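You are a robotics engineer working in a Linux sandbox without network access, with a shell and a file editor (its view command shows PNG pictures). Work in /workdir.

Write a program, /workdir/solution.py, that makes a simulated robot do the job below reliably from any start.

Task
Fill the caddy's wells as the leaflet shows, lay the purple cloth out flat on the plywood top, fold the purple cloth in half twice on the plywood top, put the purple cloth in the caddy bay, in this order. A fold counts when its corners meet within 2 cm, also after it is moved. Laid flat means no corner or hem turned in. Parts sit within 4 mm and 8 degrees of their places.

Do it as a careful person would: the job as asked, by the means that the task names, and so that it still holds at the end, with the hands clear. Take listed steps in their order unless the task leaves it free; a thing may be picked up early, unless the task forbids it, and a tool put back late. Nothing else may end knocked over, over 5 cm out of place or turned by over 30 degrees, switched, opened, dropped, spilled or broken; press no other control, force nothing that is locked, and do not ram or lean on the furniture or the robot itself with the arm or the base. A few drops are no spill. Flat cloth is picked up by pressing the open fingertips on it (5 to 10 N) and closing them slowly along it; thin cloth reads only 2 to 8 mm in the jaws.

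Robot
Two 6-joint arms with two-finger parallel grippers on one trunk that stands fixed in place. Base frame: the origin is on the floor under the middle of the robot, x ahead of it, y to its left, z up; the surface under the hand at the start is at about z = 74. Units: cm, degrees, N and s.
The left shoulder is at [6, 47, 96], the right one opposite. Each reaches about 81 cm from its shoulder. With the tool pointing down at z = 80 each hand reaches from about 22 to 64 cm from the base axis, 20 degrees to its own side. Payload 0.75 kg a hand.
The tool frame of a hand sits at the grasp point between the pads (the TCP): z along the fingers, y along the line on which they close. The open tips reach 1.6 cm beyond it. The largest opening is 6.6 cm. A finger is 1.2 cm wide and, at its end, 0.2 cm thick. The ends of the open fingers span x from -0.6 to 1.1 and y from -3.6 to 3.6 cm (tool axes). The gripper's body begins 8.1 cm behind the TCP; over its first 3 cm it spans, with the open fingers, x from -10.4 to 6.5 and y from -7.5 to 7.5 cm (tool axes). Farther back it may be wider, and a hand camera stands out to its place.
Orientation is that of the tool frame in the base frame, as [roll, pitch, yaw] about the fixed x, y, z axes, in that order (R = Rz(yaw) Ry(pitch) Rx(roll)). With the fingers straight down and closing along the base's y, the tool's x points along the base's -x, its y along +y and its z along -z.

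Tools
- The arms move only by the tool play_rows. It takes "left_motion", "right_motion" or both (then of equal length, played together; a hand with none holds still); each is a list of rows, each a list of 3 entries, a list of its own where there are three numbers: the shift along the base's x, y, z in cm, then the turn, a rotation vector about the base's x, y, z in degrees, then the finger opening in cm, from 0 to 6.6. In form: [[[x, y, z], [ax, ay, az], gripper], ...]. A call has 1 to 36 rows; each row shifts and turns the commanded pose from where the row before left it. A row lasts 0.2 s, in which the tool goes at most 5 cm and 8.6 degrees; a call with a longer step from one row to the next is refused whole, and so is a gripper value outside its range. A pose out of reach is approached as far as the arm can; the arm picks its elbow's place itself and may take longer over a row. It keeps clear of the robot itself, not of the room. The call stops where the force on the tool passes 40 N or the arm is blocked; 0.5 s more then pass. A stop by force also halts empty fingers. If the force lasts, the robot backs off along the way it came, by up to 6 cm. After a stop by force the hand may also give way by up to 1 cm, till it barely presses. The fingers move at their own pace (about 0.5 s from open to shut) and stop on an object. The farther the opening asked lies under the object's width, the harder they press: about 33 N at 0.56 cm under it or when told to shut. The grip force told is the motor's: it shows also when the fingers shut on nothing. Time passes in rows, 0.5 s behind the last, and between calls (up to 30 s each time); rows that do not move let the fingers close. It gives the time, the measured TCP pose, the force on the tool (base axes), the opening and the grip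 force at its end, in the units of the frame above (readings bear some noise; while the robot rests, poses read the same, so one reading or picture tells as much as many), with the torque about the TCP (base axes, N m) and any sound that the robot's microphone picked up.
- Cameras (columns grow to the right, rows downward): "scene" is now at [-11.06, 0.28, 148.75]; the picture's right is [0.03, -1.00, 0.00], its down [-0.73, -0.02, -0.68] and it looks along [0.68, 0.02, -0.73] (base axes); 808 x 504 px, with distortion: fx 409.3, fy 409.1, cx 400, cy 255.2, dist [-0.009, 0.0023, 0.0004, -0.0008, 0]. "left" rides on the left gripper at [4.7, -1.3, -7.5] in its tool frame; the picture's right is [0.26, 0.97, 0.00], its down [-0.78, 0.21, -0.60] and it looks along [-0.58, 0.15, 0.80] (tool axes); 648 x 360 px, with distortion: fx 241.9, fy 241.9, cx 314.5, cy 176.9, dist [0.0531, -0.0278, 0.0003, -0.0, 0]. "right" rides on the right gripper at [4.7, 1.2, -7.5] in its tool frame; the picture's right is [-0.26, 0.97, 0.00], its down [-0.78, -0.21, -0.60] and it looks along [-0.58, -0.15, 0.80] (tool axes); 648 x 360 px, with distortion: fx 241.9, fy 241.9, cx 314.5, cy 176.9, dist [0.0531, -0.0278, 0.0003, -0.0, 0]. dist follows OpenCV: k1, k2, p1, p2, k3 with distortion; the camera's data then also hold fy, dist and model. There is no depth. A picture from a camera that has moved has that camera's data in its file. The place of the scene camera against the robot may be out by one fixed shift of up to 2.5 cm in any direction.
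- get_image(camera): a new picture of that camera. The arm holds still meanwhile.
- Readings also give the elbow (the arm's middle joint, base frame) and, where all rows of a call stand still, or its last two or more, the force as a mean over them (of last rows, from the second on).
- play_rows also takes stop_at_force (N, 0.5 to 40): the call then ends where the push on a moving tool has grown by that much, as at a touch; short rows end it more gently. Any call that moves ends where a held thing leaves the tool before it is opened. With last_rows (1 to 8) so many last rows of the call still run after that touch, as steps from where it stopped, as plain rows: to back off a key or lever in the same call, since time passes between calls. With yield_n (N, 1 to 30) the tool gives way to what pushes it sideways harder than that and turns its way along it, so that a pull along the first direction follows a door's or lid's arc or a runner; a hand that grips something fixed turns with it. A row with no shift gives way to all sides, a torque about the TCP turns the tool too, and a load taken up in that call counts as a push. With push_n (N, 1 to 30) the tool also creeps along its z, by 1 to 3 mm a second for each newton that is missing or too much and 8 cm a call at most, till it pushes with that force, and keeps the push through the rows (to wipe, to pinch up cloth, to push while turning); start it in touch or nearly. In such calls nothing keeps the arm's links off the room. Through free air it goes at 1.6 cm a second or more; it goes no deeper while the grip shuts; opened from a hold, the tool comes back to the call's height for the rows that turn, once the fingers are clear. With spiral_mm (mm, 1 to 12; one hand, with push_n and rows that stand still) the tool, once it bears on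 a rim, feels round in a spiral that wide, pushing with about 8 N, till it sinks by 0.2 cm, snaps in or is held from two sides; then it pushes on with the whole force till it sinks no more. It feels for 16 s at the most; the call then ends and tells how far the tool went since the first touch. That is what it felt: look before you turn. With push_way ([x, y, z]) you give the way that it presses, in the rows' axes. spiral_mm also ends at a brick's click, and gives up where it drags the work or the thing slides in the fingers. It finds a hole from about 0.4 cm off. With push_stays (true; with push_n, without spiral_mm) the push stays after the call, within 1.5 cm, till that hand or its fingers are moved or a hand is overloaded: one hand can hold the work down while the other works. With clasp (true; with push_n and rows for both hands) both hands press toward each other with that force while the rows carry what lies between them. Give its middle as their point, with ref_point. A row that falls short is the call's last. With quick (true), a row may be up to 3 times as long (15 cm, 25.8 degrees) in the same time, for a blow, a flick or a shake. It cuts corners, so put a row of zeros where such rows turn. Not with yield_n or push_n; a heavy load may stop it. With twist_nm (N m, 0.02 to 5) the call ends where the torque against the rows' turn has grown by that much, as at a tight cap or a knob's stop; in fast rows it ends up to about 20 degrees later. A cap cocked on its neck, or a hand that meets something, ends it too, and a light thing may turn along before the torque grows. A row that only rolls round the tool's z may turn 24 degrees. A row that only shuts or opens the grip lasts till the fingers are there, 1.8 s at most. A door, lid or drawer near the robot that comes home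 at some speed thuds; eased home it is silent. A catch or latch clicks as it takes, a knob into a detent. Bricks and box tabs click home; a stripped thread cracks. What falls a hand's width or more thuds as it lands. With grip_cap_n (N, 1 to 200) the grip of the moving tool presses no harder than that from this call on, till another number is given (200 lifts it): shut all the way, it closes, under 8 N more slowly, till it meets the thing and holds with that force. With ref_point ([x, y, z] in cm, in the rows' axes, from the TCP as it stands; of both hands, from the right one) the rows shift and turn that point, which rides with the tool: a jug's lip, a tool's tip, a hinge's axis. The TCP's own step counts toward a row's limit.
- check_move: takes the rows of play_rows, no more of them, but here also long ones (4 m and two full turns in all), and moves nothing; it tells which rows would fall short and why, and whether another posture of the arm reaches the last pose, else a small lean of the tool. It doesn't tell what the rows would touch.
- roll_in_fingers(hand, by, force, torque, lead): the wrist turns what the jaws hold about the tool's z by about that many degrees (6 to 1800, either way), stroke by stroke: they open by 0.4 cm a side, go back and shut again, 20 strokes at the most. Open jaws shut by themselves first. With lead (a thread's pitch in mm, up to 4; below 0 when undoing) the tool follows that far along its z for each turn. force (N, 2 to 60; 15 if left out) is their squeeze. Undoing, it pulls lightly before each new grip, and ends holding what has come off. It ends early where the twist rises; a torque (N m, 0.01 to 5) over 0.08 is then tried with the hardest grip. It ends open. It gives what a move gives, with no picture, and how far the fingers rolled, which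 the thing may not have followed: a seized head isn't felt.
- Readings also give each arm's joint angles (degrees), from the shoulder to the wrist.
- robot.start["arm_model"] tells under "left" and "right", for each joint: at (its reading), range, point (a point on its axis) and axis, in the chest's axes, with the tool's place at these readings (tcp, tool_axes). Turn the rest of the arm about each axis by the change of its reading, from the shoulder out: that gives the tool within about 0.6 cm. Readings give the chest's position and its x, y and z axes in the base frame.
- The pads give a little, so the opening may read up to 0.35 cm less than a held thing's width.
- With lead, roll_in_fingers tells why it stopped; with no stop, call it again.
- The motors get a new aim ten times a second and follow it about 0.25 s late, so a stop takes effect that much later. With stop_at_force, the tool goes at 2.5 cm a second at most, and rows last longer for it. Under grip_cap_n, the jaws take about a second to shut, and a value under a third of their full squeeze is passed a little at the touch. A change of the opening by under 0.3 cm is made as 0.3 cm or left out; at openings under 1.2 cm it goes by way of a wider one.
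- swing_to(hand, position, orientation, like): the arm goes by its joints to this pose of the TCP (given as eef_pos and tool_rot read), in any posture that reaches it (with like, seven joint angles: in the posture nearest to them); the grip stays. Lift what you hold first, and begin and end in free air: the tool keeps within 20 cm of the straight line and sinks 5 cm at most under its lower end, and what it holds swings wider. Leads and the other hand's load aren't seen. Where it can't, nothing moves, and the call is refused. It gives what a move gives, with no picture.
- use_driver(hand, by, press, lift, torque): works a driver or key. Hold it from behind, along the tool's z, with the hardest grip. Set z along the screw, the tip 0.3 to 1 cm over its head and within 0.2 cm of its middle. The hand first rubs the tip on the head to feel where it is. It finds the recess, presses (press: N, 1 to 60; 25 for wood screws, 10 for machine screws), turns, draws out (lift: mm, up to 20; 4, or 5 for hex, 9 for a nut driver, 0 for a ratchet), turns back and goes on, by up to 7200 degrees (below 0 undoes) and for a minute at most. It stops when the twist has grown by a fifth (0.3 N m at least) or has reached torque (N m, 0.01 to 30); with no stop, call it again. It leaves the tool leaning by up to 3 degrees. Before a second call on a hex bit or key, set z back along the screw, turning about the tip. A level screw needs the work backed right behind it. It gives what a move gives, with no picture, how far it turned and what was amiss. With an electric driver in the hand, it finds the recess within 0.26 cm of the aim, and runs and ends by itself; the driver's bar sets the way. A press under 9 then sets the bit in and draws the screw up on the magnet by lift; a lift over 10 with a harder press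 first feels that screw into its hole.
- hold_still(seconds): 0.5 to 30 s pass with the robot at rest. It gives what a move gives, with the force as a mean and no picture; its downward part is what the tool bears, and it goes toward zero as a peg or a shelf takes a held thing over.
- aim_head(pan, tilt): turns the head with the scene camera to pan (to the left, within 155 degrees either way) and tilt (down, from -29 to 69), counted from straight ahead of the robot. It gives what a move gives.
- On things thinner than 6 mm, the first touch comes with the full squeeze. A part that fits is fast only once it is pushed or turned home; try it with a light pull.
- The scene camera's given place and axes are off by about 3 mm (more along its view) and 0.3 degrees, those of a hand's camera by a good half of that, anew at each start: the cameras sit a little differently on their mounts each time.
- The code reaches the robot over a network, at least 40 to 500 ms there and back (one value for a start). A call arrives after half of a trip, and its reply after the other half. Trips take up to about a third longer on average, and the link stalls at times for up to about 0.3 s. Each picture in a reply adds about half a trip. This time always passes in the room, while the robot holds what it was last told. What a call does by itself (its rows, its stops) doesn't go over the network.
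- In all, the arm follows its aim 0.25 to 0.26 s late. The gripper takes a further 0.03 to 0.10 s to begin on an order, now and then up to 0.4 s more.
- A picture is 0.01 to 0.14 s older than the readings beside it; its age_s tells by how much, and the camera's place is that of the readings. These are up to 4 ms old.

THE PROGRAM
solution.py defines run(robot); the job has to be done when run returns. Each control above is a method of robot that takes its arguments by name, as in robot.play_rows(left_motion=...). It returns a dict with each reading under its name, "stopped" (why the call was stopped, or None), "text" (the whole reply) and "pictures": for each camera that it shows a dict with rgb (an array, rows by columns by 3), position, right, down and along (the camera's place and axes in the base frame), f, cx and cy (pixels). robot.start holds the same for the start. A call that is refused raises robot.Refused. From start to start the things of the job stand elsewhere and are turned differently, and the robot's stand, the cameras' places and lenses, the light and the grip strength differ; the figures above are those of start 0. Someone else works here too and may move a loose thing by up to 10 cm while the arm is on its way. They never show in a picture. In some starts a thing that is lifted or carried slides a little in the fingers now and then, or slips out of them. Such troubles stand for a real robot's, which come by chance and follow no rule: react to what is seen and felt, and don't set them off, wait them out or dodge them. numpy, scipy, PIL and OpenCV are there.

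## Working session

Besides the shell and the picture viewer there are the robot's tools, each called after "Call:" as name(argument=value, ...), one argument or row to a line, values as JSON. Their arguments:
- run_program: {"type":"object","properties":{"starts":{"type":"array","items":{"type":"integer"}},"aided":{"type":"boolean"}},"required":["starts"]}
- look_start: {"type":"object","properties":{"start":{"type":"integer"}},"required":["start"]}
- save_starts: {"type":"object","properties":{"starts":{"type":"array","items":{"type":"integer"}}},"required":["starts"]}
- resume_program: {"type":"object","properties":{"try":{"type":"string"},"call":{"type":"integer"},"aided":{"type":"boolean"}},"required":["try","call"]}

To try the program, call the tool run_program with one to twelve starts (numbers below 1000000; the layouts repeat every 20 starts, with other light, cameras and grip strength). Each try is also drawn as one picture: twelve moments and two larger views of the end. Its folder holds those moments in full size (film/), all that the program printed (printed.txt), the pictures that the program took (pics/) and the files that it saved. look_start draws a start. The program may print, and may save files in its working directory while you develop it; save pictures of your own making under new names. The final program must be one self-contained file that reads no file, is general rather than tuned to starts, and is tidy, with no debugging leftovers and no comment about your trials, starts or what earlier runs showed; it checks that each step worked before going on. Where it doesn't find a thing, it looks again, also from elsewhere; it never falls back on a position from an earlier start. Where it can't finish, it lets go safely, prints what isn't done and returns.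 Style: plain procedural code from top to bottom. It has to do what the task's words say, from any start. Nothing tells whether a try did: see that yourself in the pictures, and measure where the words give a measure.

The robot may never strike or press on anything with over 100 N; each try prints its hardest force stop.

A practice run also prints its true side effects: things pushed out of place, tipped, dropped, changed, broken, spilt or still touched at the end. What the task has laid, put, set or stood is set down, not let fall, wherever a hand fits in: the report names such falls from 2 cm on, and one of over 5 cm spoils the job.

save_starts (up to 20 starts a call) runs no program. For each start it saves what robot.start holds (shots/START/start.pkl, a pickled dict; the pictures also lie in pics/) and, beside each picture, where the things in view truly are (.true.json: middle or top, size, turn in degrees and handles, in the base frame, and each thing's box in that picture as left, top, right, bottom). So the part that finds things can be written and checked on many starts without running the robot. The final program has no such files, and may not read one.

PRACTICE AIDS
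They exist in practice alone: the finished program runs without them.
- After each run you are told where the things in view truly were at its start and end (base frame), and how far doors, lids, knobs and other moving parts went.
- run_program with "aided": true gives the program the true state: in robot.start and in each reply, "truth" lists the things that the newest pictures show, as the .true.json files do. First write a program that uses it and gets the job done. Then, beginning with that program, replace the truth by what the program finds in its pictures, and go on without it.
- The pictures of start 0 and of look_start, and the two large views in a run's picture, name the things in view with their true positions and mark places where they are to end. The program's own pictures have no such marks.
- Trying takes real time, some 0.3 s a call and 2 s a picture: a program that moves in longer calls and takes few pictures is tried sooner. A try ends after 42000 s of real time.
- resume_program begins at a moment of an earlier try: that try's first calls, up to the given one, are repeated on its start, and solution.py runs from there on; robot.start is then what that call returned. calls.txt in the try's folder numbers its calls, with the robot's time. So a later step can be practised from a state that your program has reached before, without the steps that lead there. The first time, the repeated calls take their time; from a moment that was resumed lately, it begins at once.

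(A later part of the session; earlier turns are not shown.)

```bash
cd /workdir
for s in 0 1 4 6 8 10 12 15 16 17; do echo "== $s"; awk '/FLAT/{f=1} /FOLD1/{f=0} f' runs/030_start$s/log.txt | grep -E "hem|SPOT|touch|gathered|FLAPS|carried|STOPPED" | sed -e 's/np.float64//g; s/array//g' | cut -c1-230; done
```

```text
== 0
[59 134 626] hem right -14.91 14.91 [-14.72, -14.42] width 29.83
[61 140 639] hem left -14.74 14.83 [14.76, 14.75] width 29.57
[61 140 639] SPOT right [41.54, 6.31] to corners [31.32, 31.25, 15.18, 14.3]
[61 140 639] SPOT left [38.79, 32.96] to corners [14.64, 14.67, 32.33, 31.25]
[63 144 649] touch [[0.21, 0.04, 0.65], [0.22, -0.27, 0.45]]
[64 146 657] touch [[-0.07, 0.02, 0.73], [-0.03, 0.0, 0.47]]
[65 155 743] gathered [([38.92, 32.68, 74.36], 0.83, [-6.1, 2.9, 21.2]), ([41.66, 7.79, 74.43], 0.27, [0.0, 1.4, 17.1])]
[65 155 743] FLAPS gathered 1 left tip [38.9, 32.7, 74.4] hold 0.83 A[12.7, 1.8, 0.0] B[-11.8, 1.4, 0.0] top 76.1
[65 155 743] FLAPS gathered 1 right tip [41.7, 7.8, 74.4] hold 0.27 C[-12.0, -3.3, 0.0] D[11.4, -2.8, 0.0] top 76.1
[66 157 756] carried [([38.8, 32.7, 76.7], 0.78), ([41.6, 7.0, 75.6], 0.26)]
[66 157 756] FLAPS tent 1 left tip [38.8, 32.7, 76.7] hold 0.78 A[12.8, 1.2, 0.0] B[-11.7, 1.6, 0.0] top 77.7
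[66 157 756] FLAPS tent 1 right tip [41.6, 7.0, 75.6] hold 0.26 C[-12.6, -2.2, 0.0] D[11.4, -2.5, 0.1] top 77.7
[69 161 787] carried [([50.2, 33.9, 84.1], 0.78), ([49.7, 7.8, 82.3], 0.26)]
[69 161 787] FLAPS hang 1 left tip [50.2, 33.9, 84.1] hold 0.78 A[0.5, 1.5, 0.0] B[1.6, 2.1, 0.0] top 85.2
[69 161 787] FLAPS hang 1 right tip [49.7, 7.8, 82.3] hold 0.26 C[-3.4, -0.2, 0.0] D[1.3, -2.0, 0.0] top 85.2
[70 164 814] carried [([30.1, 34.0, 74.5], 0.78), ([31.9, 8.1, 74.6], 0.27)]
[70 164 814] FLAPS laid 1 left tip [30.1, 34.0, 74.5] hold 0.78 A[13.2, 1.3, 0.0] B[11.2, 2.1, 0.0] top 75.9
[70 164 814] FLAPS laid 1 right tip [31.9, 8.1, 74.6] hold 0.27 C[12.0, -1.5, 0.0] D[11.6, -2.6, 0.0] top 75.9
[71 166 831] STOPPED ['left', 'right'] out of reach [(([30.1, 34.6, 76.1]), ([-1.5,  0.5,  1.1])), (([31.8,  8.3, 76.3]), ([-0.3, -1.4,  0.7]))]
== 1
[192 449 2123] hem right -15.18 14.83 [-14.71, -14.67] width 30.01
[194 454 2136] hem left -15.0 14.93 [14.95, 14.94] width 29.93
[194 454 2136] SPOT right [46.38, 6.69] to corners [31.16, 29.68, 14.59, 14.65]
[194 454 2136] SPOT left [46.05, 33.42] to corners [14.57, 13.95, 31.83, 32.23]
[196 458 2147] touch [[0.04, 0.23, 0.74], [0.19, -0.06, 0.55]]
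[197 459 2157] touch [[-0.03, -0.11, 0.78], [0.17, 0.06, 0.56]]
[198 461 2164] touch [[0.07, -0.03, 0.79], [0.15, 0.0, 0.71]]
[199 462 2170] touch [[-0.13, 0.11, 0.62], [-0.18, -0.08, 0.56]]
[200 472 2238] gathered [([46.48, 33.28, 74.06], 0.21, [-6.1, 3.0, 23.1]), ([46.82, 8.56, 74.77], 0.66, [-7.3, -8.6, 25.2])]
[200 472 2238] FLAPS gathered 1 left tip [46.5, 33.3, 74.1] hold 0.21 A[-11.5, 1.9, 0.0] B[11.0, -0.2, 2.1] top 76.6
[200 472 2238] FLAPS gathered 1 right tip [46.8, 8.6, 74.8] hold 0.66 C[11.7, -3.3, 0.6] D[-11.2, -3.1, 0.0] top 76.6
[201 473 2250] carried [([46.1, 33.5, 76.2], 0.21), ([46.7, 8.4, 74.8], 0.28)]
[201 473 2250] FLAPS tent 1 left tip [46.1, 33.5, 76.2] hold 0.21 A[-11.3, 1.4, 0.0] B[10.8, 0.1, 2.0] top 78.5
[201 473 2250] FLAPS tent 1 right tip [46.7, 8.4, 74.8] hold 0.28 C[11.8, -2.9, 0.6] D[-10.7, -3.2, 0.0] top 78.5
[204 477 2279] carried [([53.1, 34.3, 84.0], 0.21), ([53.1, 8.5, 80.7], 0.28)]
[204 477 2279] FLAPS hang 1 left tip [53.1, 34.3, 84.0] hold 0.21 A[2.7, 1.9, 0.0] B[5.2, 0.6, 0.0] top 86.3
[204 477 2279] FLAPS hang 1 right tip [53.1, 8.5, 80.7] hold 0.28 C[-0.2, -0.5, 0.0] D[-2.7, -0.2, 0.0] top 86.3
[205 480 2307] carried [([33.4, 34.6, 74.2], 0.21), ([36.6, 9.1, 74.8], 0.28)]
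[205 480 2307] FLAPS laid 1 left tip [33.4, 34.6, 74.2] hold 0.21 A[11.7, 2.1, 0.0] B[11.1, 0.8, 2.3] top 76.7
[205 480 2307] FLAPS laid 1 right tip [36.6, 9.1, 74.8] hold 0.28 C[11.4, -1.4, 1.1] D[3.7, 1.3, 0.0] top 76.7
== 4
[143 352 1569] hem right -15.02 14.67 [-14.76, -14.88] width 29.69
[145 358 1582] hem left -15.05 14.87 [14.95, 14.87] width 29.92
[145 358 1582] SPOT right [40.59, 13.04] to corners [30.8, 30.65, 15.03, 14.47]
[145 358 1582] SPOT left [40.67, 38.86] to corners [14.74, 14.75, 31.98, 31.56]
[147 362 1594] touch [[0.02, 0.06, 0.55], [0.01, -0.07, 0.48]]
[148 366 1623] STOPPED ['left', 'right'] out of reach [(([40.9, 39.6, 76. ]), ([-6.7,  1.3, 18.7])), (([41.1, 13.7, 76.3]), ([-0.3,  1. , 13.3]))]
[149 372 1671] gathered [([41.09, 38.87, 74.41], 0.47, [-4.0, 1.1, 16.9]), ([41.51, 14.06, 74.64], 0.28, [-5.8, -9.7, 15.3])]
[149 372 1671] FLAPS gathered 1 left tip [41.1, 38.9, 74.4] hold 0.47 A[11.7, 2.3, 0.0] B[-12.3, 0.7, 0.0] top 76.3
[149 372 1671] FLAPS gathered 1 right tip [41.5, 14.1, 74.6] hold 0.28 C[-11.7, -3.9, 0.0] D[11.5, -2.5, 0.2] top 76.3
[150 373 1686] carried [([40.7, 38.8, 76.9], 0.2), ([40.5, 12.7, 75.0], 0.26)]
[150 373 1686] FLAPS tent 1 left tip [40.7, 38.8, 76.9] hold 0.2 A[11.0, 1.9, 0.0] B[-12.8, -0.5, 0.0] top 77.6
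[150 373 1686] FLAPS tent 1 right tip [40.5, 12.7, 75.0] hold 0.26 C[-11.5, -3.7, 0.0] D[11.9, -1.5, 0.2] top 77.6
[153 378 1726] carried [([50.0, 39.9, 83.9], 0.2), ([49.4, 13.7, 82.6], 0.26)]
[153 378 1726] FLAPS hang 1 left tip [50.0, 39.9, 83.9] hold 0.2 A[5.0, 1.9, 0.2] B[0.8, -0.3, 0.0] top 84.6
[153 378 1726] FLAPS hang 1 right tip [49.4, 13.7, 82.6] hold 0.26 C[-1.1, -3.2, 0.0] D[-0.6, -0.7, 0.0] top 84.6
[154 382 1768] carried [([30.3, 40.0, 74.6], 0.2), ([31.2, 14.2, 74.8], 0.28)]
[154 382 1768] FLAPS laid 1 left tip [30.3, 40.0, 74.6] hold 0.2 A[11.6, 1.8, 0.0] B[11.7, -2.5, 0.0] top 76.3
[154 382 1768] FLAPS laid 1 right tip [31.2, 14.2, 74.8] hold 0.28 C[8.2, -4.8, 0.0] D[12.7, -1.8, 0.0] top 76.3
[155 384 1790] STOPPED ['left', 'right'] out of reach [(([30.4, 40.7, 76.2]), ([-2.5,  1.6,  2.5])), (([31.1, 13.9, 76.5]), ([0.4, 0.1, 0.4]))]
== 6
[74 181 888] hem right -14.89 14.76 [-14.84, -14.84] width 29.64
[76 186 899] hem left -14.97 14.83 [14.69, 14.76] width 29.8
[76 186 899] SPOT right [42.4, -2.44] to corners [31.96, 13.76, 15.2, 31.94]
[76 186 899] SPOT left [41.91, 24.92] to corners [14.32, 31.15, 32.15, 15.17]
[78 190 909] touch [[-0.1, -0.08, 0.43], [0.24, -0.17, 0.58]]
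[79 192 917] touch [[0.11, -0.09, 0.65], [0.25, -0.01, 1.02]]
[80 193 923] touch [[-0.13, 0.16, 0.62], [-0.18, -0.15, 0.64]]
[81 195 932] touch [[-0.09, -0.06, 0.44], [-0.02, 0.09, 0.62]]
[82 204 1017] gathered [([42.36, 24.29, 74.25], 0.23, [-4.2, 3.0, 18.4]), ([42.88, -1.45, 74.54], 0.89, [-7.4, -8.0, 16.9])]
[82 204 1017] FLAPS gathered 1 left tip [42.4, 24.3, 74.2] hold 0.23 A[11.2, 2.7, 0.0] D[-12.1, 2.1, 0.0] top 76.6
[82 204 1017] FLAPS gathered 1 right tip [42.9, -1.5, 74.5] hold 0.89 B[11.8, -0.7, 1.8] C[-13.7, -1.7, 0.0] top 76.6
[83 206 1031] carried [([42.1, 24.4, 76.4], 0.23), ([42.7, -2.1, 75.5], 0.24)]
[83 206 1031] FLAPS tent 1 left tip [42.1, 24.4, 76.4] hold 0.23 A[10.9, 2.5, 0.0] D[-11.7, 2.0, 0.0] top 77.8
[83 206 1031] FLAPS tent 1 right tip [42.7, -2.1, 75.5] hold 0.24 B[11.3, -0.4, 1.0] C[-13.5, -1.0, 0.0] top 77.8
[86 209 1071] carried [([49.5, 25.2, 84.5], 0.23), ([49.7, -1.2, 83.0], 0.24)]
[86 209 1071] FLAPS hang 1 left tip [49.5, 25.2, 84.5] hold 0.23 A[0.9, 2.6, 0.0] D[0.7, 2.6, 0.1] top 85.9
[86 209 1071] FLAPS hang 1 right tip [49.7, -1.2, 83.0] hold 0.24 B[2.1, -0.2, 0.0] C[-3.0, 0.2, 0.0] top 85.9
[87 213 1100] carried [([30.0, 25.5, 74.3], 0.23), ([31.3, -1.1, 74.7], 0.26)]
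[87 213 1100] FLAPS laid 1 left tip [30.0, 25.5, 74.3] hold 0.23 A[11.1, 2.7, 0.0] D[10.7, 2.7, 0.0] top 75.8
[87 213 1100] FLAPS laid 1 right tip [31.3, -1.1, 74.7] hold 0.26 B[11.7, -0.2, 1.0] C[12.6, -0.3, 0.0] top 75.8
== 8
[80 211 930] hem right -14.74 14.75 [-14.96, -15.12] width 29.49
[82 216 942] hem left -14.71 15.1 [14.68, 14.68] width 29.81
[82 216 942] SPOT right [39.32, 11.89] to corners [14.47, 31.06, 31.32, 15.09]
[82 216 942] SPOT left [38.61, 37.69] to corners [31.22, 14.55, 15.25, 31.51]
[84 221 951] touch [[-0.06, -0.07, 0.69], [0.27, -0.25, 0.5]]
[85 222 957] touch [[-0.06, 0.02, 0.58], [0.25, -0.06, 0.59]]
[86 224 962] touch [[-0.01, 0.02, 0.53], [-0.01, -0.08, 0.71]]
[87 228 984] STOPPED ['left', 'right'] out of reach [(([38.7, 38.3, 75.5]), ([-8.3,  3.1, 28.4])), (([39.7, 12.7, 76.2]), ([ 2.9,  3. , 17.5]))]
[88 234 1053] gathered [([38.99, 37.5, 73.96], 0.36, [-6.6, 1.2, 21.1]), ([39.43, 13.43, 74.56], 1.01, [-5.7, -6.4, 16.9])]
[88 234 1053] FLAPS gathered 1 left tip [39.0, 37.5, 74.0] hold 0.36 B[11.2, 2.9, 0.0] C[-11.9, 3.0, 0.0] top 76.6
[88 234 1053] FLAPS gathered 1 right tip [39.4, 13.4, 74.6] hold 1.01 A[11.8, -2.8, 0.0] D[-12.1, -2.4, 0.0] top 76.6
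[89 236 1072] carried [([38.7, 37.2, 76.8], 0.32), ([38.2, 12.0, 75.1], 0.86)]
[89 236 1072] FLAPS tent 1 left tip [38.7, 37.2, 76.8] hold 0.32 B[10.9, 2.3, 0.0] C[-11.1, 3.3, 0.0] top 78.3
[89 236 1072] FLAPS tent 1 right tip [38.2, 12.0, 75.1] hold 0.86 A[11.9, -2.2, 0.0] D[-13.0, -0.9, 0.0] top 78.3
[92 241 1118] carried [([50.0, 38.4, 83.9], 0.32), ([49.1, 12.9, 82.1], 0.29)]
[92 241 1118] FLAPS hang 1 left tip [50.0, 38.4, 83.9] hold 0.32 B[0.5, 1.6, 0.0] C[-0.4, 3.0, 0.0] top 85.5
[92 241 1118] FLAPS hang 1 right tip [49.1, 12.9, 82.1] hold 0.29 A[3.3, -1.2, 0.0] D[-2.8, 1.3, 0.0] top 85.5
[93 245 1150] carried [([30.1, 38.7, 74.4], 0.32), ([31.1, 13.2, 74.6], 0.29)]
[93 245 1150] FLAPS laid 1 left tip [30.1, 38.7, 74.4] hold 0.32 B[11.6, 1.3, 0.3] C[11.1, 2.8, 0.4] top 76.3
[93 245 1150] FLAPS laid 1 right tip [31.1, 13.2, 74.6] hold 0.29 A[9.7, -2.8, 0.0] D[9.6, 1.6, 0.0] top 76.3
== 10
[123 292 1251] hem right -14.68 15.18 [-14.83, -14.84] width 29.87
[125 296 1262] hem left -14.87 15.18 [14.94, 14.84] width 30.05
[125 296 1262] SPOT right [41.74, 4.6] to corners [31.38, 15.09, 14.81, 30.95]
[125 296 1262] SPOT left [42.1, 30.8] to corners [15.31, 31.9, 31.93, 14.4]
[127 300 1271] touch [[0.15, 0.02, 0.82], [0.01, -0.39, 0.55]]
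[128 302 1276] touch [[-0.13, -0.05, 0.6], [0.14, -0.07, 0.68]]
[129 304 1286] touch [[-0.0, 0.07, 0.62], [-0.24, -0.24, 0.41]]
[130 305 1295] touch [[-0.04, 0.06, 0.54], [0.28, 0.28, 0.92]]
[131 308 1309] STOPPED ['left', 'right'] out of reach [(([42.3, 31.4, 75.5]), ([-7.9,  3.3, 14.1])), (([42.1,  5.8, 76.1]), ([-1.9, -2.1, 16. ]))]
[132 314 1382] gathered [([42.41, 30.69, 73.96], 0.32, [-2.1, 1.0, 12.4]), ([41.77, 6.0, 74.46], 0.32, [5.0, 6.7, 13.9])]
[132 314 1382] FLAPS gathered 1 left tip [42.4, 30.7, 74.0] hold 0.32 A[-12.3, 1.9, 0.0] D[11.5, 1.5, 0.0] top 76.4
[132 314 1382] FLAPS gathered 1 right tip [41.8, 6.0, 74.5] hold 0.32 B[-11.1, -2.9, 0.2] C[11.6, -3.7, 0.1] top 76.4
[133 315 1397] carried [([42.3, 30.6, 77.1], 0.32), ([40.9, 5.0, 75.8], 0.3)]
[133 315 1397] FLAPS tent 1 left tip [42.3, 30.6, 77.1] hold 0.32 A[-11.4, 2.0, 0.0] D[10.8, 1.2, 0.0] top 78.6
[133 315 1397] FLAPS tent 1 right tip [40.9, 5.0, 75.8] hold 0.3 B[-11.4, -2.0, 0.2] C[11.5, -2.9, 0.1] top 78.6
[136 319 1437] carried [([49.9, 31.4, 84.5], 0.32), ([48.9, 6.1, 82.9], 0.3)]
[136 319 1437] FLAPS hang 1 left tip [49.9, 31.4, 84.5] hold 0.32 A[0.1, 2.0, 0.2] D[1.2, 1.7, 0.0] top 86.0
[136 319 1437] FLAPS hang 1 right tip [48.9, 6.1, 82.9] hold 0.3 B[1.9, -1.1, 0.2] C[1.9, -2.2, 0.0] top 86.0
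[137 322 1470] carried [([29.8, 31.7, 74.6], 0.32), ([30.6, 6.0, 74.6], 0.32)]
[137 322 1470] FLAPS laid 1 left tip [29.8, 31.7, 74.6] hold 0.32 A[11.0, 1.8, 0.0] D[11.4, 1.6, 0.0] top 76.1
[137 322 1470] FLAPS laid 1 right tip [30.6, 6.0, 74.6] hold 0.32 B[11.4, -2.2, 0.0] C[11.8, -2.7, 0.1] top 76.1
== 12
[89 201 939] hem right -15.06 14.65 [-15.01, -14.95] width 29.72
[91 206 951] hem left -14.94 14.73 [14.75, 14.8] width 29.67
[91 206 951] SPOT right [41.2, -0.06] to corners [32.14, 14.65, 15.11, 31.5]
[91 206 951] SPOT left [42.26, 27.4] to corners [14.65, 31.65, 32.34, 14.21]
[93 210 961] touch [[0.19, 0.13, 0.86], [0.28, -0.17, 0.58]]
[94 212 973] touch [[-0.11, -0.04, 0.61], [0.14, -0.06, 0.57]]
[95 214 982] touch [[0.13, 0.04, 0.76], [0.04, -0.08, 0.59]]
[96 215 990] touch [[-0.14, -0.01, 0.69], [-0.04, -0.0, 0.57]]
[97 220 1025] gathered [([42.38, 27.06, 74.33], 1.01, [-6.5, 3.5, 20.1]), ([41.51, 1.08, 74.55], 0.24, [-5.1, -7.0, 19.2])]
[97 220 1025] FLAPS gathered 1 left tip [42.4, 27.1, 74.3] hold 1.01 A[12.6, 1.5, 0.0] D[-11.6, 1.1, 0.0] top 76.6
[97 220 1025] FLAPS gathered 1 right tip [41.5, 1.1, 74.5] hold 0.24 B[11.2, -1.7, 0.0] C[-12.0, -2.3, 0.0] top 76.6
[98 221 1041] carried [([42.2, 27.3, 76.5], 0.91), ([41.5, 0.6, 75.7], 0.24)]
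[98 221 1041] FLAPS tent 1 left tip [42.2, 27.3, 76.5] hold 0.91 A[13.0, 0.8, 0.0] D[-11.2, 1.2, 0.0] top 77.6
[98 221 1041] FLAPS tent 1 right tip [41.5, 0.6, 75.7] hold 0.24 B[11.4, -1.4, 0.0] C[-12.8, -1.4, 0.0] top 77.6
[101 225 1069] carried [([49.8, 28.4, 83.8], 0.28), ([49.7, 1.4, 82.7], 0.24)]
[101 225 1069] FLAPS hang 1 left tip [49.8, 28.4, 83.8] hold 0.28 A[-0.1, -0.7, 0.0] D[1.9, 0.2, 0.2] top 85.2
[101 225 1069] FLAPS hang 1 right tip [49.7, 1.4, 82.7] hold 0.24 B[7.4, 1.4, 0.0] C[-2.4, -0.2, 0.0] top 85.2
[102 228 1096] carried [([30.2, 28.0, 74.8], 0.45), ([31.5, 1.5, 74.7], 0.24)]
[102 228 1096] FLAPS laid 1 left tip [30.2, 28.0, 74.8] hold 0.45 A[13.9, 0.9, 0.0] D[10.1, 1.8, 1.0] top 76.4
[102 228 1096] FLAPS laid 1 right tip [31.5, 1.5, 74.7] hold 0.24 B[11.1, -1.6, 0.5] C[10.7, -0.5, 0.0] top 76.4
== 15
[79 184 950] hem right -14.8 14.59 [-14.82, -14.91] width 29.4
[81 190 961] hem left -14.23 15.33 [15.21, 15.21] width 29.56
[81 190 961] SPOT right [37.24, 1.72] to corners [32.18, 14.72, 14.85, 31.56]
[81 190 961] SPOT left [36.92, 29.61] to corners [14.26, 32.19, 32.56, 14.58]
[83 194 971] touch [[0.07, 0.11, 0.78], [0.27, -0.21, 0.57]]
[84 196 975] touch [[-0.05, -0.05, 0.71], [0.26, 0.26, 0.9]]
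[85 197 982] touch [[0.22, -0.04, 0.7], [-0.25, -0.26, 0.52]]
[86 199 991] touch [[-0.15, 0.02, 0.69], [0.01, 0.08, 0.57]]
[87 208 1069] gathered [([37.03, 29.17, 74.37], 0.26, [-4.8, 2.2, 22.4]), ([37.65, 3.14, 74.4], 0.23, [2.3, 5.5, 21.2])]
[87 208 1069] FLAPS gathered 1 left tip [37.0, 29.2, 74.4] hold 0.26 A[11.8, 2.3, 0.0] D[-11.6, 1.5, 0.5] top 76.3
[87 208 1069] FLAPS gathered 1 right tip [37.7, 3.1, 74.4] hold 0.23 B[13.4, -1.6, 0.0] C[-13.0, -1.7, 0.0] top 76.3
[88 210 1084] carried [([36.9, 29.4, 76.6], 0.23), ([37.8, 2.4, 75.5], 0.23)]
[88 210 1084] FLAPS tent 1 left tip [36.9, 29.4, 76.6] hold 0.23 A[12.3, 1.7, 0.0] D[-11.2, 1.2, 0.6] top 78.1
[88 210 1084] FLAPS tent 1 right tip [37.8, 2.4, 75.5] hold 0.23 B[13.2, -1.1, 0.0] C[-13.2, -1.0, 0.0] top 78.1
[91 214 1120] carried [([49.6, 30.4, 83.8], 0.23), ([49.7, 3.1, 82.1], 0.23)]
[91 214 1120] FLAPS hang 1 left tip [49.6, 30.4, 83.8] hold 0.23 A[1.8, 1.5, 0.3] D[0.2, 0.9, 0.3] top 85.3
[91 214 1120] FLAPS hang 1 right tip [49.7, 3.1, 82.1] hold 0.23 B[0.2, -0.6, 0.1] C[-1.9, 0.7, 0.0] top 85.3
[92 217 1146] carried [([29.9, 30.5, 74.5], 0.26), ([31.7, 3.4, 74.5], 0.23)]
[92 217 1146] FLAPS laid 1 left tip [29.9, 30.5, 74.5] hold 0.26 A[12.9, 1.7, 0.0] D[11.0, 2.2, 0.0] top 76.2
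[92 217 1146] FLAPS laid 1 right tip [31.7, 3.4, 74.5] hold 0.23 B[13.5, -1.1, 0.1] C[13.3, -0.1, 0.0] top 76.2
== 16
[142 363 1616] hem right -14.86 15.18 [-14.86, -14.9] width 30.04
[144 368 1626] hem left -14.59 14.94 [14.98, 15.03] width 29.53
[144 368 1626] SPOT right [37.47, 11.34] to corners [31.06, 30.97, 14.48, 15.03]
[144 368 1626] SPOT left [36.58, 37.45] to corners [14.84, 14.48, 31.74, 31.84]
[146 373 1639] touch [[0.01, -0.03, 0.66], [0.05, -0.34, 0.59]]
[147 383 1721] STOPPED ['left', 'right'] out of reach [(([36.9, 37.9, 75.8]), ([-2. ,  1.1, 23.4])), (([37.7, 12.8, 76.1]), ([ 1.3,  4.3, 22.7]))]
[147 383 1721] gathered [([36.92, 37.21, 74.26], 1.0, [-2.0, 1.1, 23.4]), ([37.76, 13.05, 74.41], 0.8, [1.3, 4.3, 22.7])]
[147 383 1721] FLAPS gathered 1 left tip [36.9, 37.2, 74.3] hold 1.0 A[-12.1, 2.4, 0.0] B[12.0, 1.7, 0.0] top 76.7
[147 383 1721] FLAPS gathered 1 right tip [37.8, 13.0, 74.4] hold 0.8 C[11.4, -3.6, 1.3] D[-12.3, -3.0, 0.0] top 76.7
[148 384 1737] carried [([36.5, 37.2, 77.0], 0.95), ([36.9, 11.0, 74.6], 0.28)]
[148 384 1737] FLAPS tent 1 left tip [36.5, 37.2, 77.0] hold 0.95 A[-11.5, 1.8, 0.0] B[12.9, 0.8, 0.0] top 78.2
[148 384 1737] FLAPS tent 1 right tip [36.9, 11.0, 74.6] hold 0.28 C[11.6, -2.7, 0.9] D[-11.7, -1.6, 0.0] top 78.2
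[151 389 1786] carried [([49.7, 38.0, 83.8], 0.95), ([48.8, 12.0, 81.0], 0.28)]
[151 389 1786] FLAPS hang 1 left tip [49.7, 38.0, 83.8] hold 0.95 A[1.5, 2.1, 0.1] B[2.1, 1.7, 0.0] top 85.1
[151 389 1786] FLAPS hang 1 right tip [48.8, 12.0, 81.0] hold 0.28 C[-0.3, -1.8, 0.0] D[-3.9, 0.4, 0.0] top 85.1
[152 393 1833] carried [([29.6, 38.5, 74.7], 0.95), ([31.4, 12.3, 74.5], 0.25)]
[152 393 1833] FLAPS laid 1 left tip [29.6, 38.5, 74.7] hold 0.95 A[11.5, 2.2, 0.0] B[13.4, 1.2, 0.0] top 76.3
[152 393 1833] FLAPS laid 1 right tip [31.4, 12.3, 74.5] hold 0.25 C[11.4, -2.4, 0.1] D[5.0, 1.8, 0.0] top 76.3
== 17
[83 202 966] hem right -14.63 14.8 [-14.73, -14.88] width 29.43
[85 207 976] hem left -14.86 14.57 [14.82, 14.73] width 29.43
[85 207 976] SPOT right [47.6, 7.3] to corners [30.78, 14.87, 14.9, 30.58]
[85 207 976] SPOT left [47.37, 32.98] to corners [14.28, 31.25, 31.97, 14.85]
[87 211 986] touch [[0.1, 0.12, 0.61], [0.18, 0.02, 0.72]]
[88 213 995] touch [[-0.32, 0.13, 0.37], [0.22, 0.0, 0.77]]
[89 215 1004] touch [[0.23, -0.04, 0.57], [-0.0, -0.01, 0.56]]
[90 216 1013] touch [[0.07, -0.01, 0.53], [-0.13, 0.08, 0.71]]
[91 221 1056] STOPPED ['left', 'right'] out of reach [(([47.9, 33.3, 75.7]), ([-4. ,  1.6, 17.7])), (([47.9,  8.3, 76.4]), ([ 4.5,  6.2, 15.3]))]
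[91 221 1056] gathered [([47.89, 32.69, 74.16], 0.31, [-4.0, 1.6, 17.7]), ([48.04, 8.74, 74.78], 0.25, [4.5, 6.2, 15.3])]
[91 221 1056] FLAPS gathered 1 left tip [47.9, 32.7, 74.2] hold 0.31 A[-11.4, 1.8, 0.5] D[12.0, 1.7, 0.0] top 76.9
[91 221 1056] FLAPS gathered 1 right tip [48.0, 8.7, 74.8] hold 0.25 B[-11.4, -3.6, 0.0] C[10.7, -4.1, 0.1] top 76.9
[92 223 1073] carried [([47.1, 32.5, 76.5], 0.31), ([46.8, 7.4, 75.1], 0.25)]
[92 223 1073] FLAPS tent 1 left tip [47.1, 32.5, 76.5] hold 0.31 A[-10.6, 1.6, 0.5] D[11.6, 1.4, 0.0] top 77.8
[92 223 1073] FLAPS tent 1 right tip [46.8, 7.4, 75.1] hold 0.25 B[-11.5, -2.3, 0.0] C[11.1, -3.2, 0.1] top 77.8
[95 227 1103] carried [([52.0, 33.4, 84.3], 0.31), ([51.2, 8.4, 82.0], 0.25)]
[95 227 1103] FLAPS hang 1 left tip [52.0, 33.4, 84.3] hold 0.31 A[0.8, 2.1, 0.0] D[2.8, 1.1, 0.1] top 85.5
[95 227 1103] FLAPS hang 1 right tip [51.2, 8.4, 82.0] hold 0.25 B[1.5, -2.0, 0.0] C[1.7, -2.2, 0.2] top 85.5
[96 230 1136] carried [([32.3, 33.8, 74.3], 0.31), ([33.4, 8.7, 74.9], 0.25)]
[96 230 1136] FLAPS laid 1 left tip [32.3, 33.8, 74.3] hold 0.31 A[11.6, 1.6, 0.0] D[12.0, 1.8, 0.5] top 76.9
[96 230 1136] FLAPS laid 1 right tip [33.4, 8.7, 74.9] hold 0.25 B[11.2, -2.9, 0.0] C[11.3, -2.9, 0.3] top 76.9
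```

```bash
cd /workdir && cat src/clothsee.py && cat rv.py && cat kv.py
```

```text
# -------------------------------------------------------- seeing the cloth

CLOTH_SIDE = 30.0


def neutral_of(cam):
    """The camera's colour cast, read from the grey things in the picture."""
    values = tints(cam, 0)[::3, ::3].reshape(-1, 2)
    neutral = np.zeros(2)
    for width in (0.2, 0.12, 0.08):
        near = values[np.linalg.norm(values - neutral, axis=1) < width]
        if len(near) > 100:
            neutral = np.median(near, 0)
    return neutral.astype(np.float32)


def purple_mask(cam):
    """The pixels of the largest purple thing in the picture."""
    red, blue = np.moveaxis(tints(cam, neutral_of(cam)), 2, 0)
    loose = cv2.morphologyEx(((blue > 0.08) & (red > 0.03)).astype(np.uint8), cv2.MORPH_OPEN, np.ones((2, 2), np.uint8))
    loose = np.roll(loose, (-1, -1), (0, 1)) | loose
    loose &= ((blue > 0.08) & (red > 0.03))
    count, labels = cv2.connectedComponents(cv2.morphologyEx(loose, cv2.MORPH_CLOSE, np.ones((3, 3), np.uint8)))
    sure = np.bincount(labels[(blue > 0.3) & (red > 0.14) & (red < blue + 0.15)], minlength=count)
    sure[0] = 0
    return ndimage.binary_fill_holes((sure > max(40, 0.15 * sure.max()))[labels]).astype(np.uint8)


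def outline_of(cam, z):
    """The cloth's outline on the level plane z: points 0.25 cm apart, anticlockwise; None if it isn't in view."""
    smooth = cv2.GaussianBlur(cv2.resize(purple_mask(cam) * 255, None, fx=3, fy=3, interpolation=cv2.INTER_LINEAR), (0, 0), 1.2)
    contours, _ = cv2.findContours((smooth > 110).astype(np.uint8), cv2.RETR_EXTERNAL, cv2.CHAIN_APPROX_NONE)
    if not contours:
        return None
    points = on_plane(cam, (max(contours, key=cv2.contourArea)[:, 0] - 1) / 3, z)[:, :2]
    if cv2.contourArea(points.astype(np.float32), True) < 0:
        points = points[::-1]
    points = ndimage.gaussian_filter1d(points, 1.5, axis=0, mode="wrap")
    along = np.r_[0, np.cumsum(np.linalg.norm(np.roll(points, -1, 0) - points, axis=1))]
    steps = np.arange(0, along[-1], 0.25)
    return np.stack([np.interp(steps, along[:-1], points[:, k], period=along[-1]) for k in (0, 1)], 1)


def area_of(outline):
    return cv2.contourArea(outline.astype(np.float32))


def middle_of(outline):
    moments = cv2.moments(outline.astype(np.float32))
    return np.array([moments["m10"], moments["m01"]]) / max(moments["m00"], 1e-6)


def tips_of(outline, arm=3.5, bluntest=142):
    """The outline's outward corners: place, opening angle and the direction into the cloth."""
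    span = int(arm / 0.25)
    ahead, behind = np.roll(outline, -span, 0) - outline, np.roll(outline, span, 0) - outline
    angle = np.degrees(np.arctan2(ahead[:, 0] * behind[:, 1] - ahead[:, 1] * behind[:, 0], np.sum(ahead * behind, 1))) % 360
    found = np.flatnonzero((angle == ndimage.minimum_filter1d(angle, span + 1, mode="wrap")) & (angle < bluntest))
    return [{"xy": outline[k], "angle": float(angle[k]), "inward": heading(ahead[k]) + angle[k] / 2, "index": int(k)}
            for k in found]


def squares_for(outline, seen):
    """Where the cloth would lie with its flaps opened, as middles and yaws: the likeliest first, then those nearly as likely."""
    tangent = np.roll(outline, -4, 0) - np.roll(outline, 4, 0)
    tangent /= np.maximum(np.linalg.norm(tangent, axis=1, keepdims=True), 1e-6)
    half, found = CLOTH_SIDE / 2, []
    for yaw in np.arange(-45, 45, 1.0):
        points, along = turned(outline, -yaw), np.abs(turned(tangent, -yaw))
        choices = []
        for values, slant in zip(points.T, along.T):
            shifts = np.array([values.min() + half, values.max() - half])[:, None] + np.outer([1, -1], np.arange(-0.2, 1.5, 0.1))
            beyond = np.abs(values - shifts[..., None]) - half
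            on_hems = 0.25 * np.sum(np.exp(-(beyond / 0.7) ** 2) * (slant < 0.3) * seen - np.clip(beyond - 0.8, 0, 3), -1)
            choices.append([(merits.max(), tried[np.argmax(merits)]) for merits, tried in zip(on_hems, shifts)])
        found += [(a + b, yaw, x, y) for a, x in choices[0] for b, y in choices[1]]
    found.sort(reverse=True)
    return [(turned([x, y], yaw), yaw) for score, yaw, x, y in found
            if score > found[0][0] - 5 and not 0 < abs(wrap(yaw - found[0][1], 90)) < 5]


def normals_of(outline, span=12):
    ahead = np.roll(outline, -span, 0) - np.roll(outline, span, 0)
    return turned(ahead / np.maximum(np.linalg.norm(ahead, axis=1, keepdims=True), 1e-6), -90)


def lacks_of(outline, middle, yaw):
    """How far each point of the outline has to move outward to get to this square's hems."""
    points, normals = turned(outline - middle, -yaw), turned(normals_of(outline), -yaw)
    return np.maximum(np.min((CLOTH_SIDE / 2 - np.sign(normals) * points) / np.maximum(np.abs(normals), 1e-3), 1), 0)


def depths_in(outline, points):
    contour = outline.astype(np.float32)
    return np.array([cv2.pointPolygonTest(contour, (float(x), float(y)), True) for x, y in points])


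def look_at_cloth(job):
    """The cloth's outline as the head sees it with the hands out of the way; None if it isn't found."""
    rot = tool_rot(np.clip(heading(-aimed_pose(job, "left")[1][:, 0]), -60, 60))
    cross_to(job, "left", (PARK["left"] + [4, 0, -2], rot), rest=2)
    resync(job, ["left"])
    cam = scene_look(job)
    return outline_of(cam, job["table"] + 0.2)


def close_outline(job, hand, target, distance, rot):
    """The cloth's outline in the hand's camera, which looks at target; which of its points are true edges; and the picture."""
    poses = [viewing_pose(job, hand, at_height(target, job["table"]), distance, tool_rot(heading(-rot[:, 0]), tilt))
             for tilt in sorted(range(-30, 41, 5), key=abs)]
    cross_to(job, hand, max(poses, key=lambda pose: min(joint_margin(joints_at(job, hand, *pose)), 2)), FULL_OPEN, rest=2)
    resync(job, [hand])
    return outline_in_hand(job, hand)


def outline_in_hand(job, hand):
    cam = hand_look(job, hand)
    outline = outline_of(cam, job["table"] + 0.2)
    if outline is None:
        return np.zeros((0, 2)), np.zeros(0, bool), cam
    cam["hidden"] = cv2.dilate(cam["hidden"], np.ones((7, 7), np.uint8))
    seen = visible(cam, project(cam, np.c_[outline, np.full(len(outline), job["table"] + 0.2)]))
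    return outline, ndimage.minimum_filter1d(seen, 5, mode="wrap"), cam
# rv.py cols scale RUNDIR:rec[@x0,y0,x1,y1] ... : raw pictures of given records
from dev0 import *
cols,sc=int(sys.argv[1]),float(sys.argv[2]);out=[];C={}
for a in sys.argv[3:]:
    a,*crop=a.split('@');d,ii=a.split(':')
    R=C.setdefault(d,None) or recs('runs/'+d,False);C[d]=R
    for i in ii.split(','):
        for c,p in R[int(i)]['reply']['pictures'].items():
            im=getrgb(p)['rgb']
            if crop: x0,y0,x1,y1=map(int,crop[0].split(','));im=im[y0:y1,x0:x1]
            im=cv2.resize(im,None,fx=sc,fy=sc,interpolation=cv2.INTER_CUBIC);im=np.clip(im*(170/max(np.percentile(im.mean(2),90),1)),0,255).astype(np.uint8)
            cv2.putText(im,'%s/%s %s'%(d[9:],i,c),(3,12),0,.45,(255,255,0),1);out.append(im)
grid(out,cols)
# kv.py cols size RUNDIR[:a-b]... : every look of lay_flat with the move that followed and true corners
from t36 import *
import re,ast
def looks(d):
    job,R=mkjob2(d);L=open('runs/'+d+'/log.txt').read().split('\n');out=[]
    sh=None
    for k,l in enumerate(L):
        m=re.match(r'\[(\d+) (\d+) \d+\] (SEE|FOLD1|FOLD2|BAY)',l)
        if not m: continue
        i=int(m[1]);r=R[i];plan=None;tip=None
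        for l2 in L[k+1:]:
            if ' SEE ' in l2: break
            if ' plan ' in l2: plan=eval(l2[l2.index('[['):])
            if ' gathered ' in l2 and tip is None: tip=eval(l2[l2.index('[('):])[0][0]
        out.append((i,r,plan,tip))
    return job,R,out
def mkjob2(d):
    R=recs('runs/'+d,False)
    r=[r for r in R if r['name']=='get_image' and 'scene' in r['reply']['pictures']][0]
    for p in R[0]['reply']['pictures'].values(): getrgb(p)
    rob=types.SimpleNamespace(start=R[0]['reply'],aim_head=lambda **k:R[0]['reply'],get_image=lambda camera:(getrgb(r['reply']['pictures']['scene']),r['reply'])[1])
    job=new_job(rob);assert find_caddy(job);job['seated']=set(PARTS)
    T={t['name']:t for x in R[:6] for t in x['reply'].get('truth',[])}
    job['shift']=job['caddy']['pos']-at_height(T['care kit caddy']['centre'],74) if 'care kit caddy' in T else job['caddy']['pos']-at_height(np.add(T['caddy bay']['top'][:2],[6.4,0]),74) if 'caddy bay' in T else np.zeros(3)
    return job,R
def ktile(job,r,plan,tip,label,size,half=23):
    cam=moved(camera_of(getrgb(r['reply']['pictures']['scene'])),job['scene_error']);o=outline_of(cam,74.2)
    c=(o.max(0)+o.min(0))/2;cell=2*half/size
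    im=top_view(cam,cam['rgb'],(c[0]-half,c[0]+half-cell/2),(c[1]-half,c[1]+half-cell/2),74.3,cell)[0][::-1,::-1].copy()
    m=purple_mask(cam)>0;g=np.percentile(cam['rgb'][m].mean(1),90)
    im=np.clip(im*(150/g),0,255).astype(np.uint8)
    px=lambda p:(int(round(size-1-(p[1]-c[1]+half)/cell)),int(round(size-1-(p[0]-c[0]+half)/cell)));pc=lambda z:px((z.real,z.imag))
    t=cloth_of(r)
    if t:
        for j,p in enumerate(np.array(t['own_corners'])+job['shift']): cv2.putText(im,'ABCD'[j],tuple(np.add(px(p),(-3,4)).tolist()),0,.35,(0,200,0) if p[2]<74.35 else (255,0,0),1)
    if plan:
        cl=cloth_model(job,o,False);cv2.polylines(im,[np.array([px(p) for p in box_corners(*cl['square'],(30,30))])],True,(0,160,160),1)
        e=plan[0];cv2.circle(im,pc(e[0]),3,(255,0,0),1);cv2.line(im,pc(e[0]),pc(e[1]),(255,0,0),1)
    if tip: cv2.circle(im,px(tip),4,(255,255,0),1)
    cv2.putText(im,'%s %.2f'%(label,t['lies_open'] if t else 0),(3,12),0,.42,(0,0,0),1)
    return im
if __name__=='__main__':
    cols,size=int(sys.argv[1]),int(sys.argv[2]);out=[]
    for a in sys.argv[3:]:
        d,*s=a.split(':');job,R,L=looks(d)
        if s: x,y=s[0].split('-');L=L[int(x):int(y)]
        out+=[ktile(job,r,p,t,'%s/%d'%(d.split('start')[1],i),size) for i,r,p,t in L]
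    grid(out,cols)
```

```bash
cd /workdir && python3 rv.py 3 0.8 030_start0:67,68 030_start12:99,100 030_start15:89,90 030_start4:151,152 030_start6:84,85 030_start17:93,94
```

```text
(no output)
```

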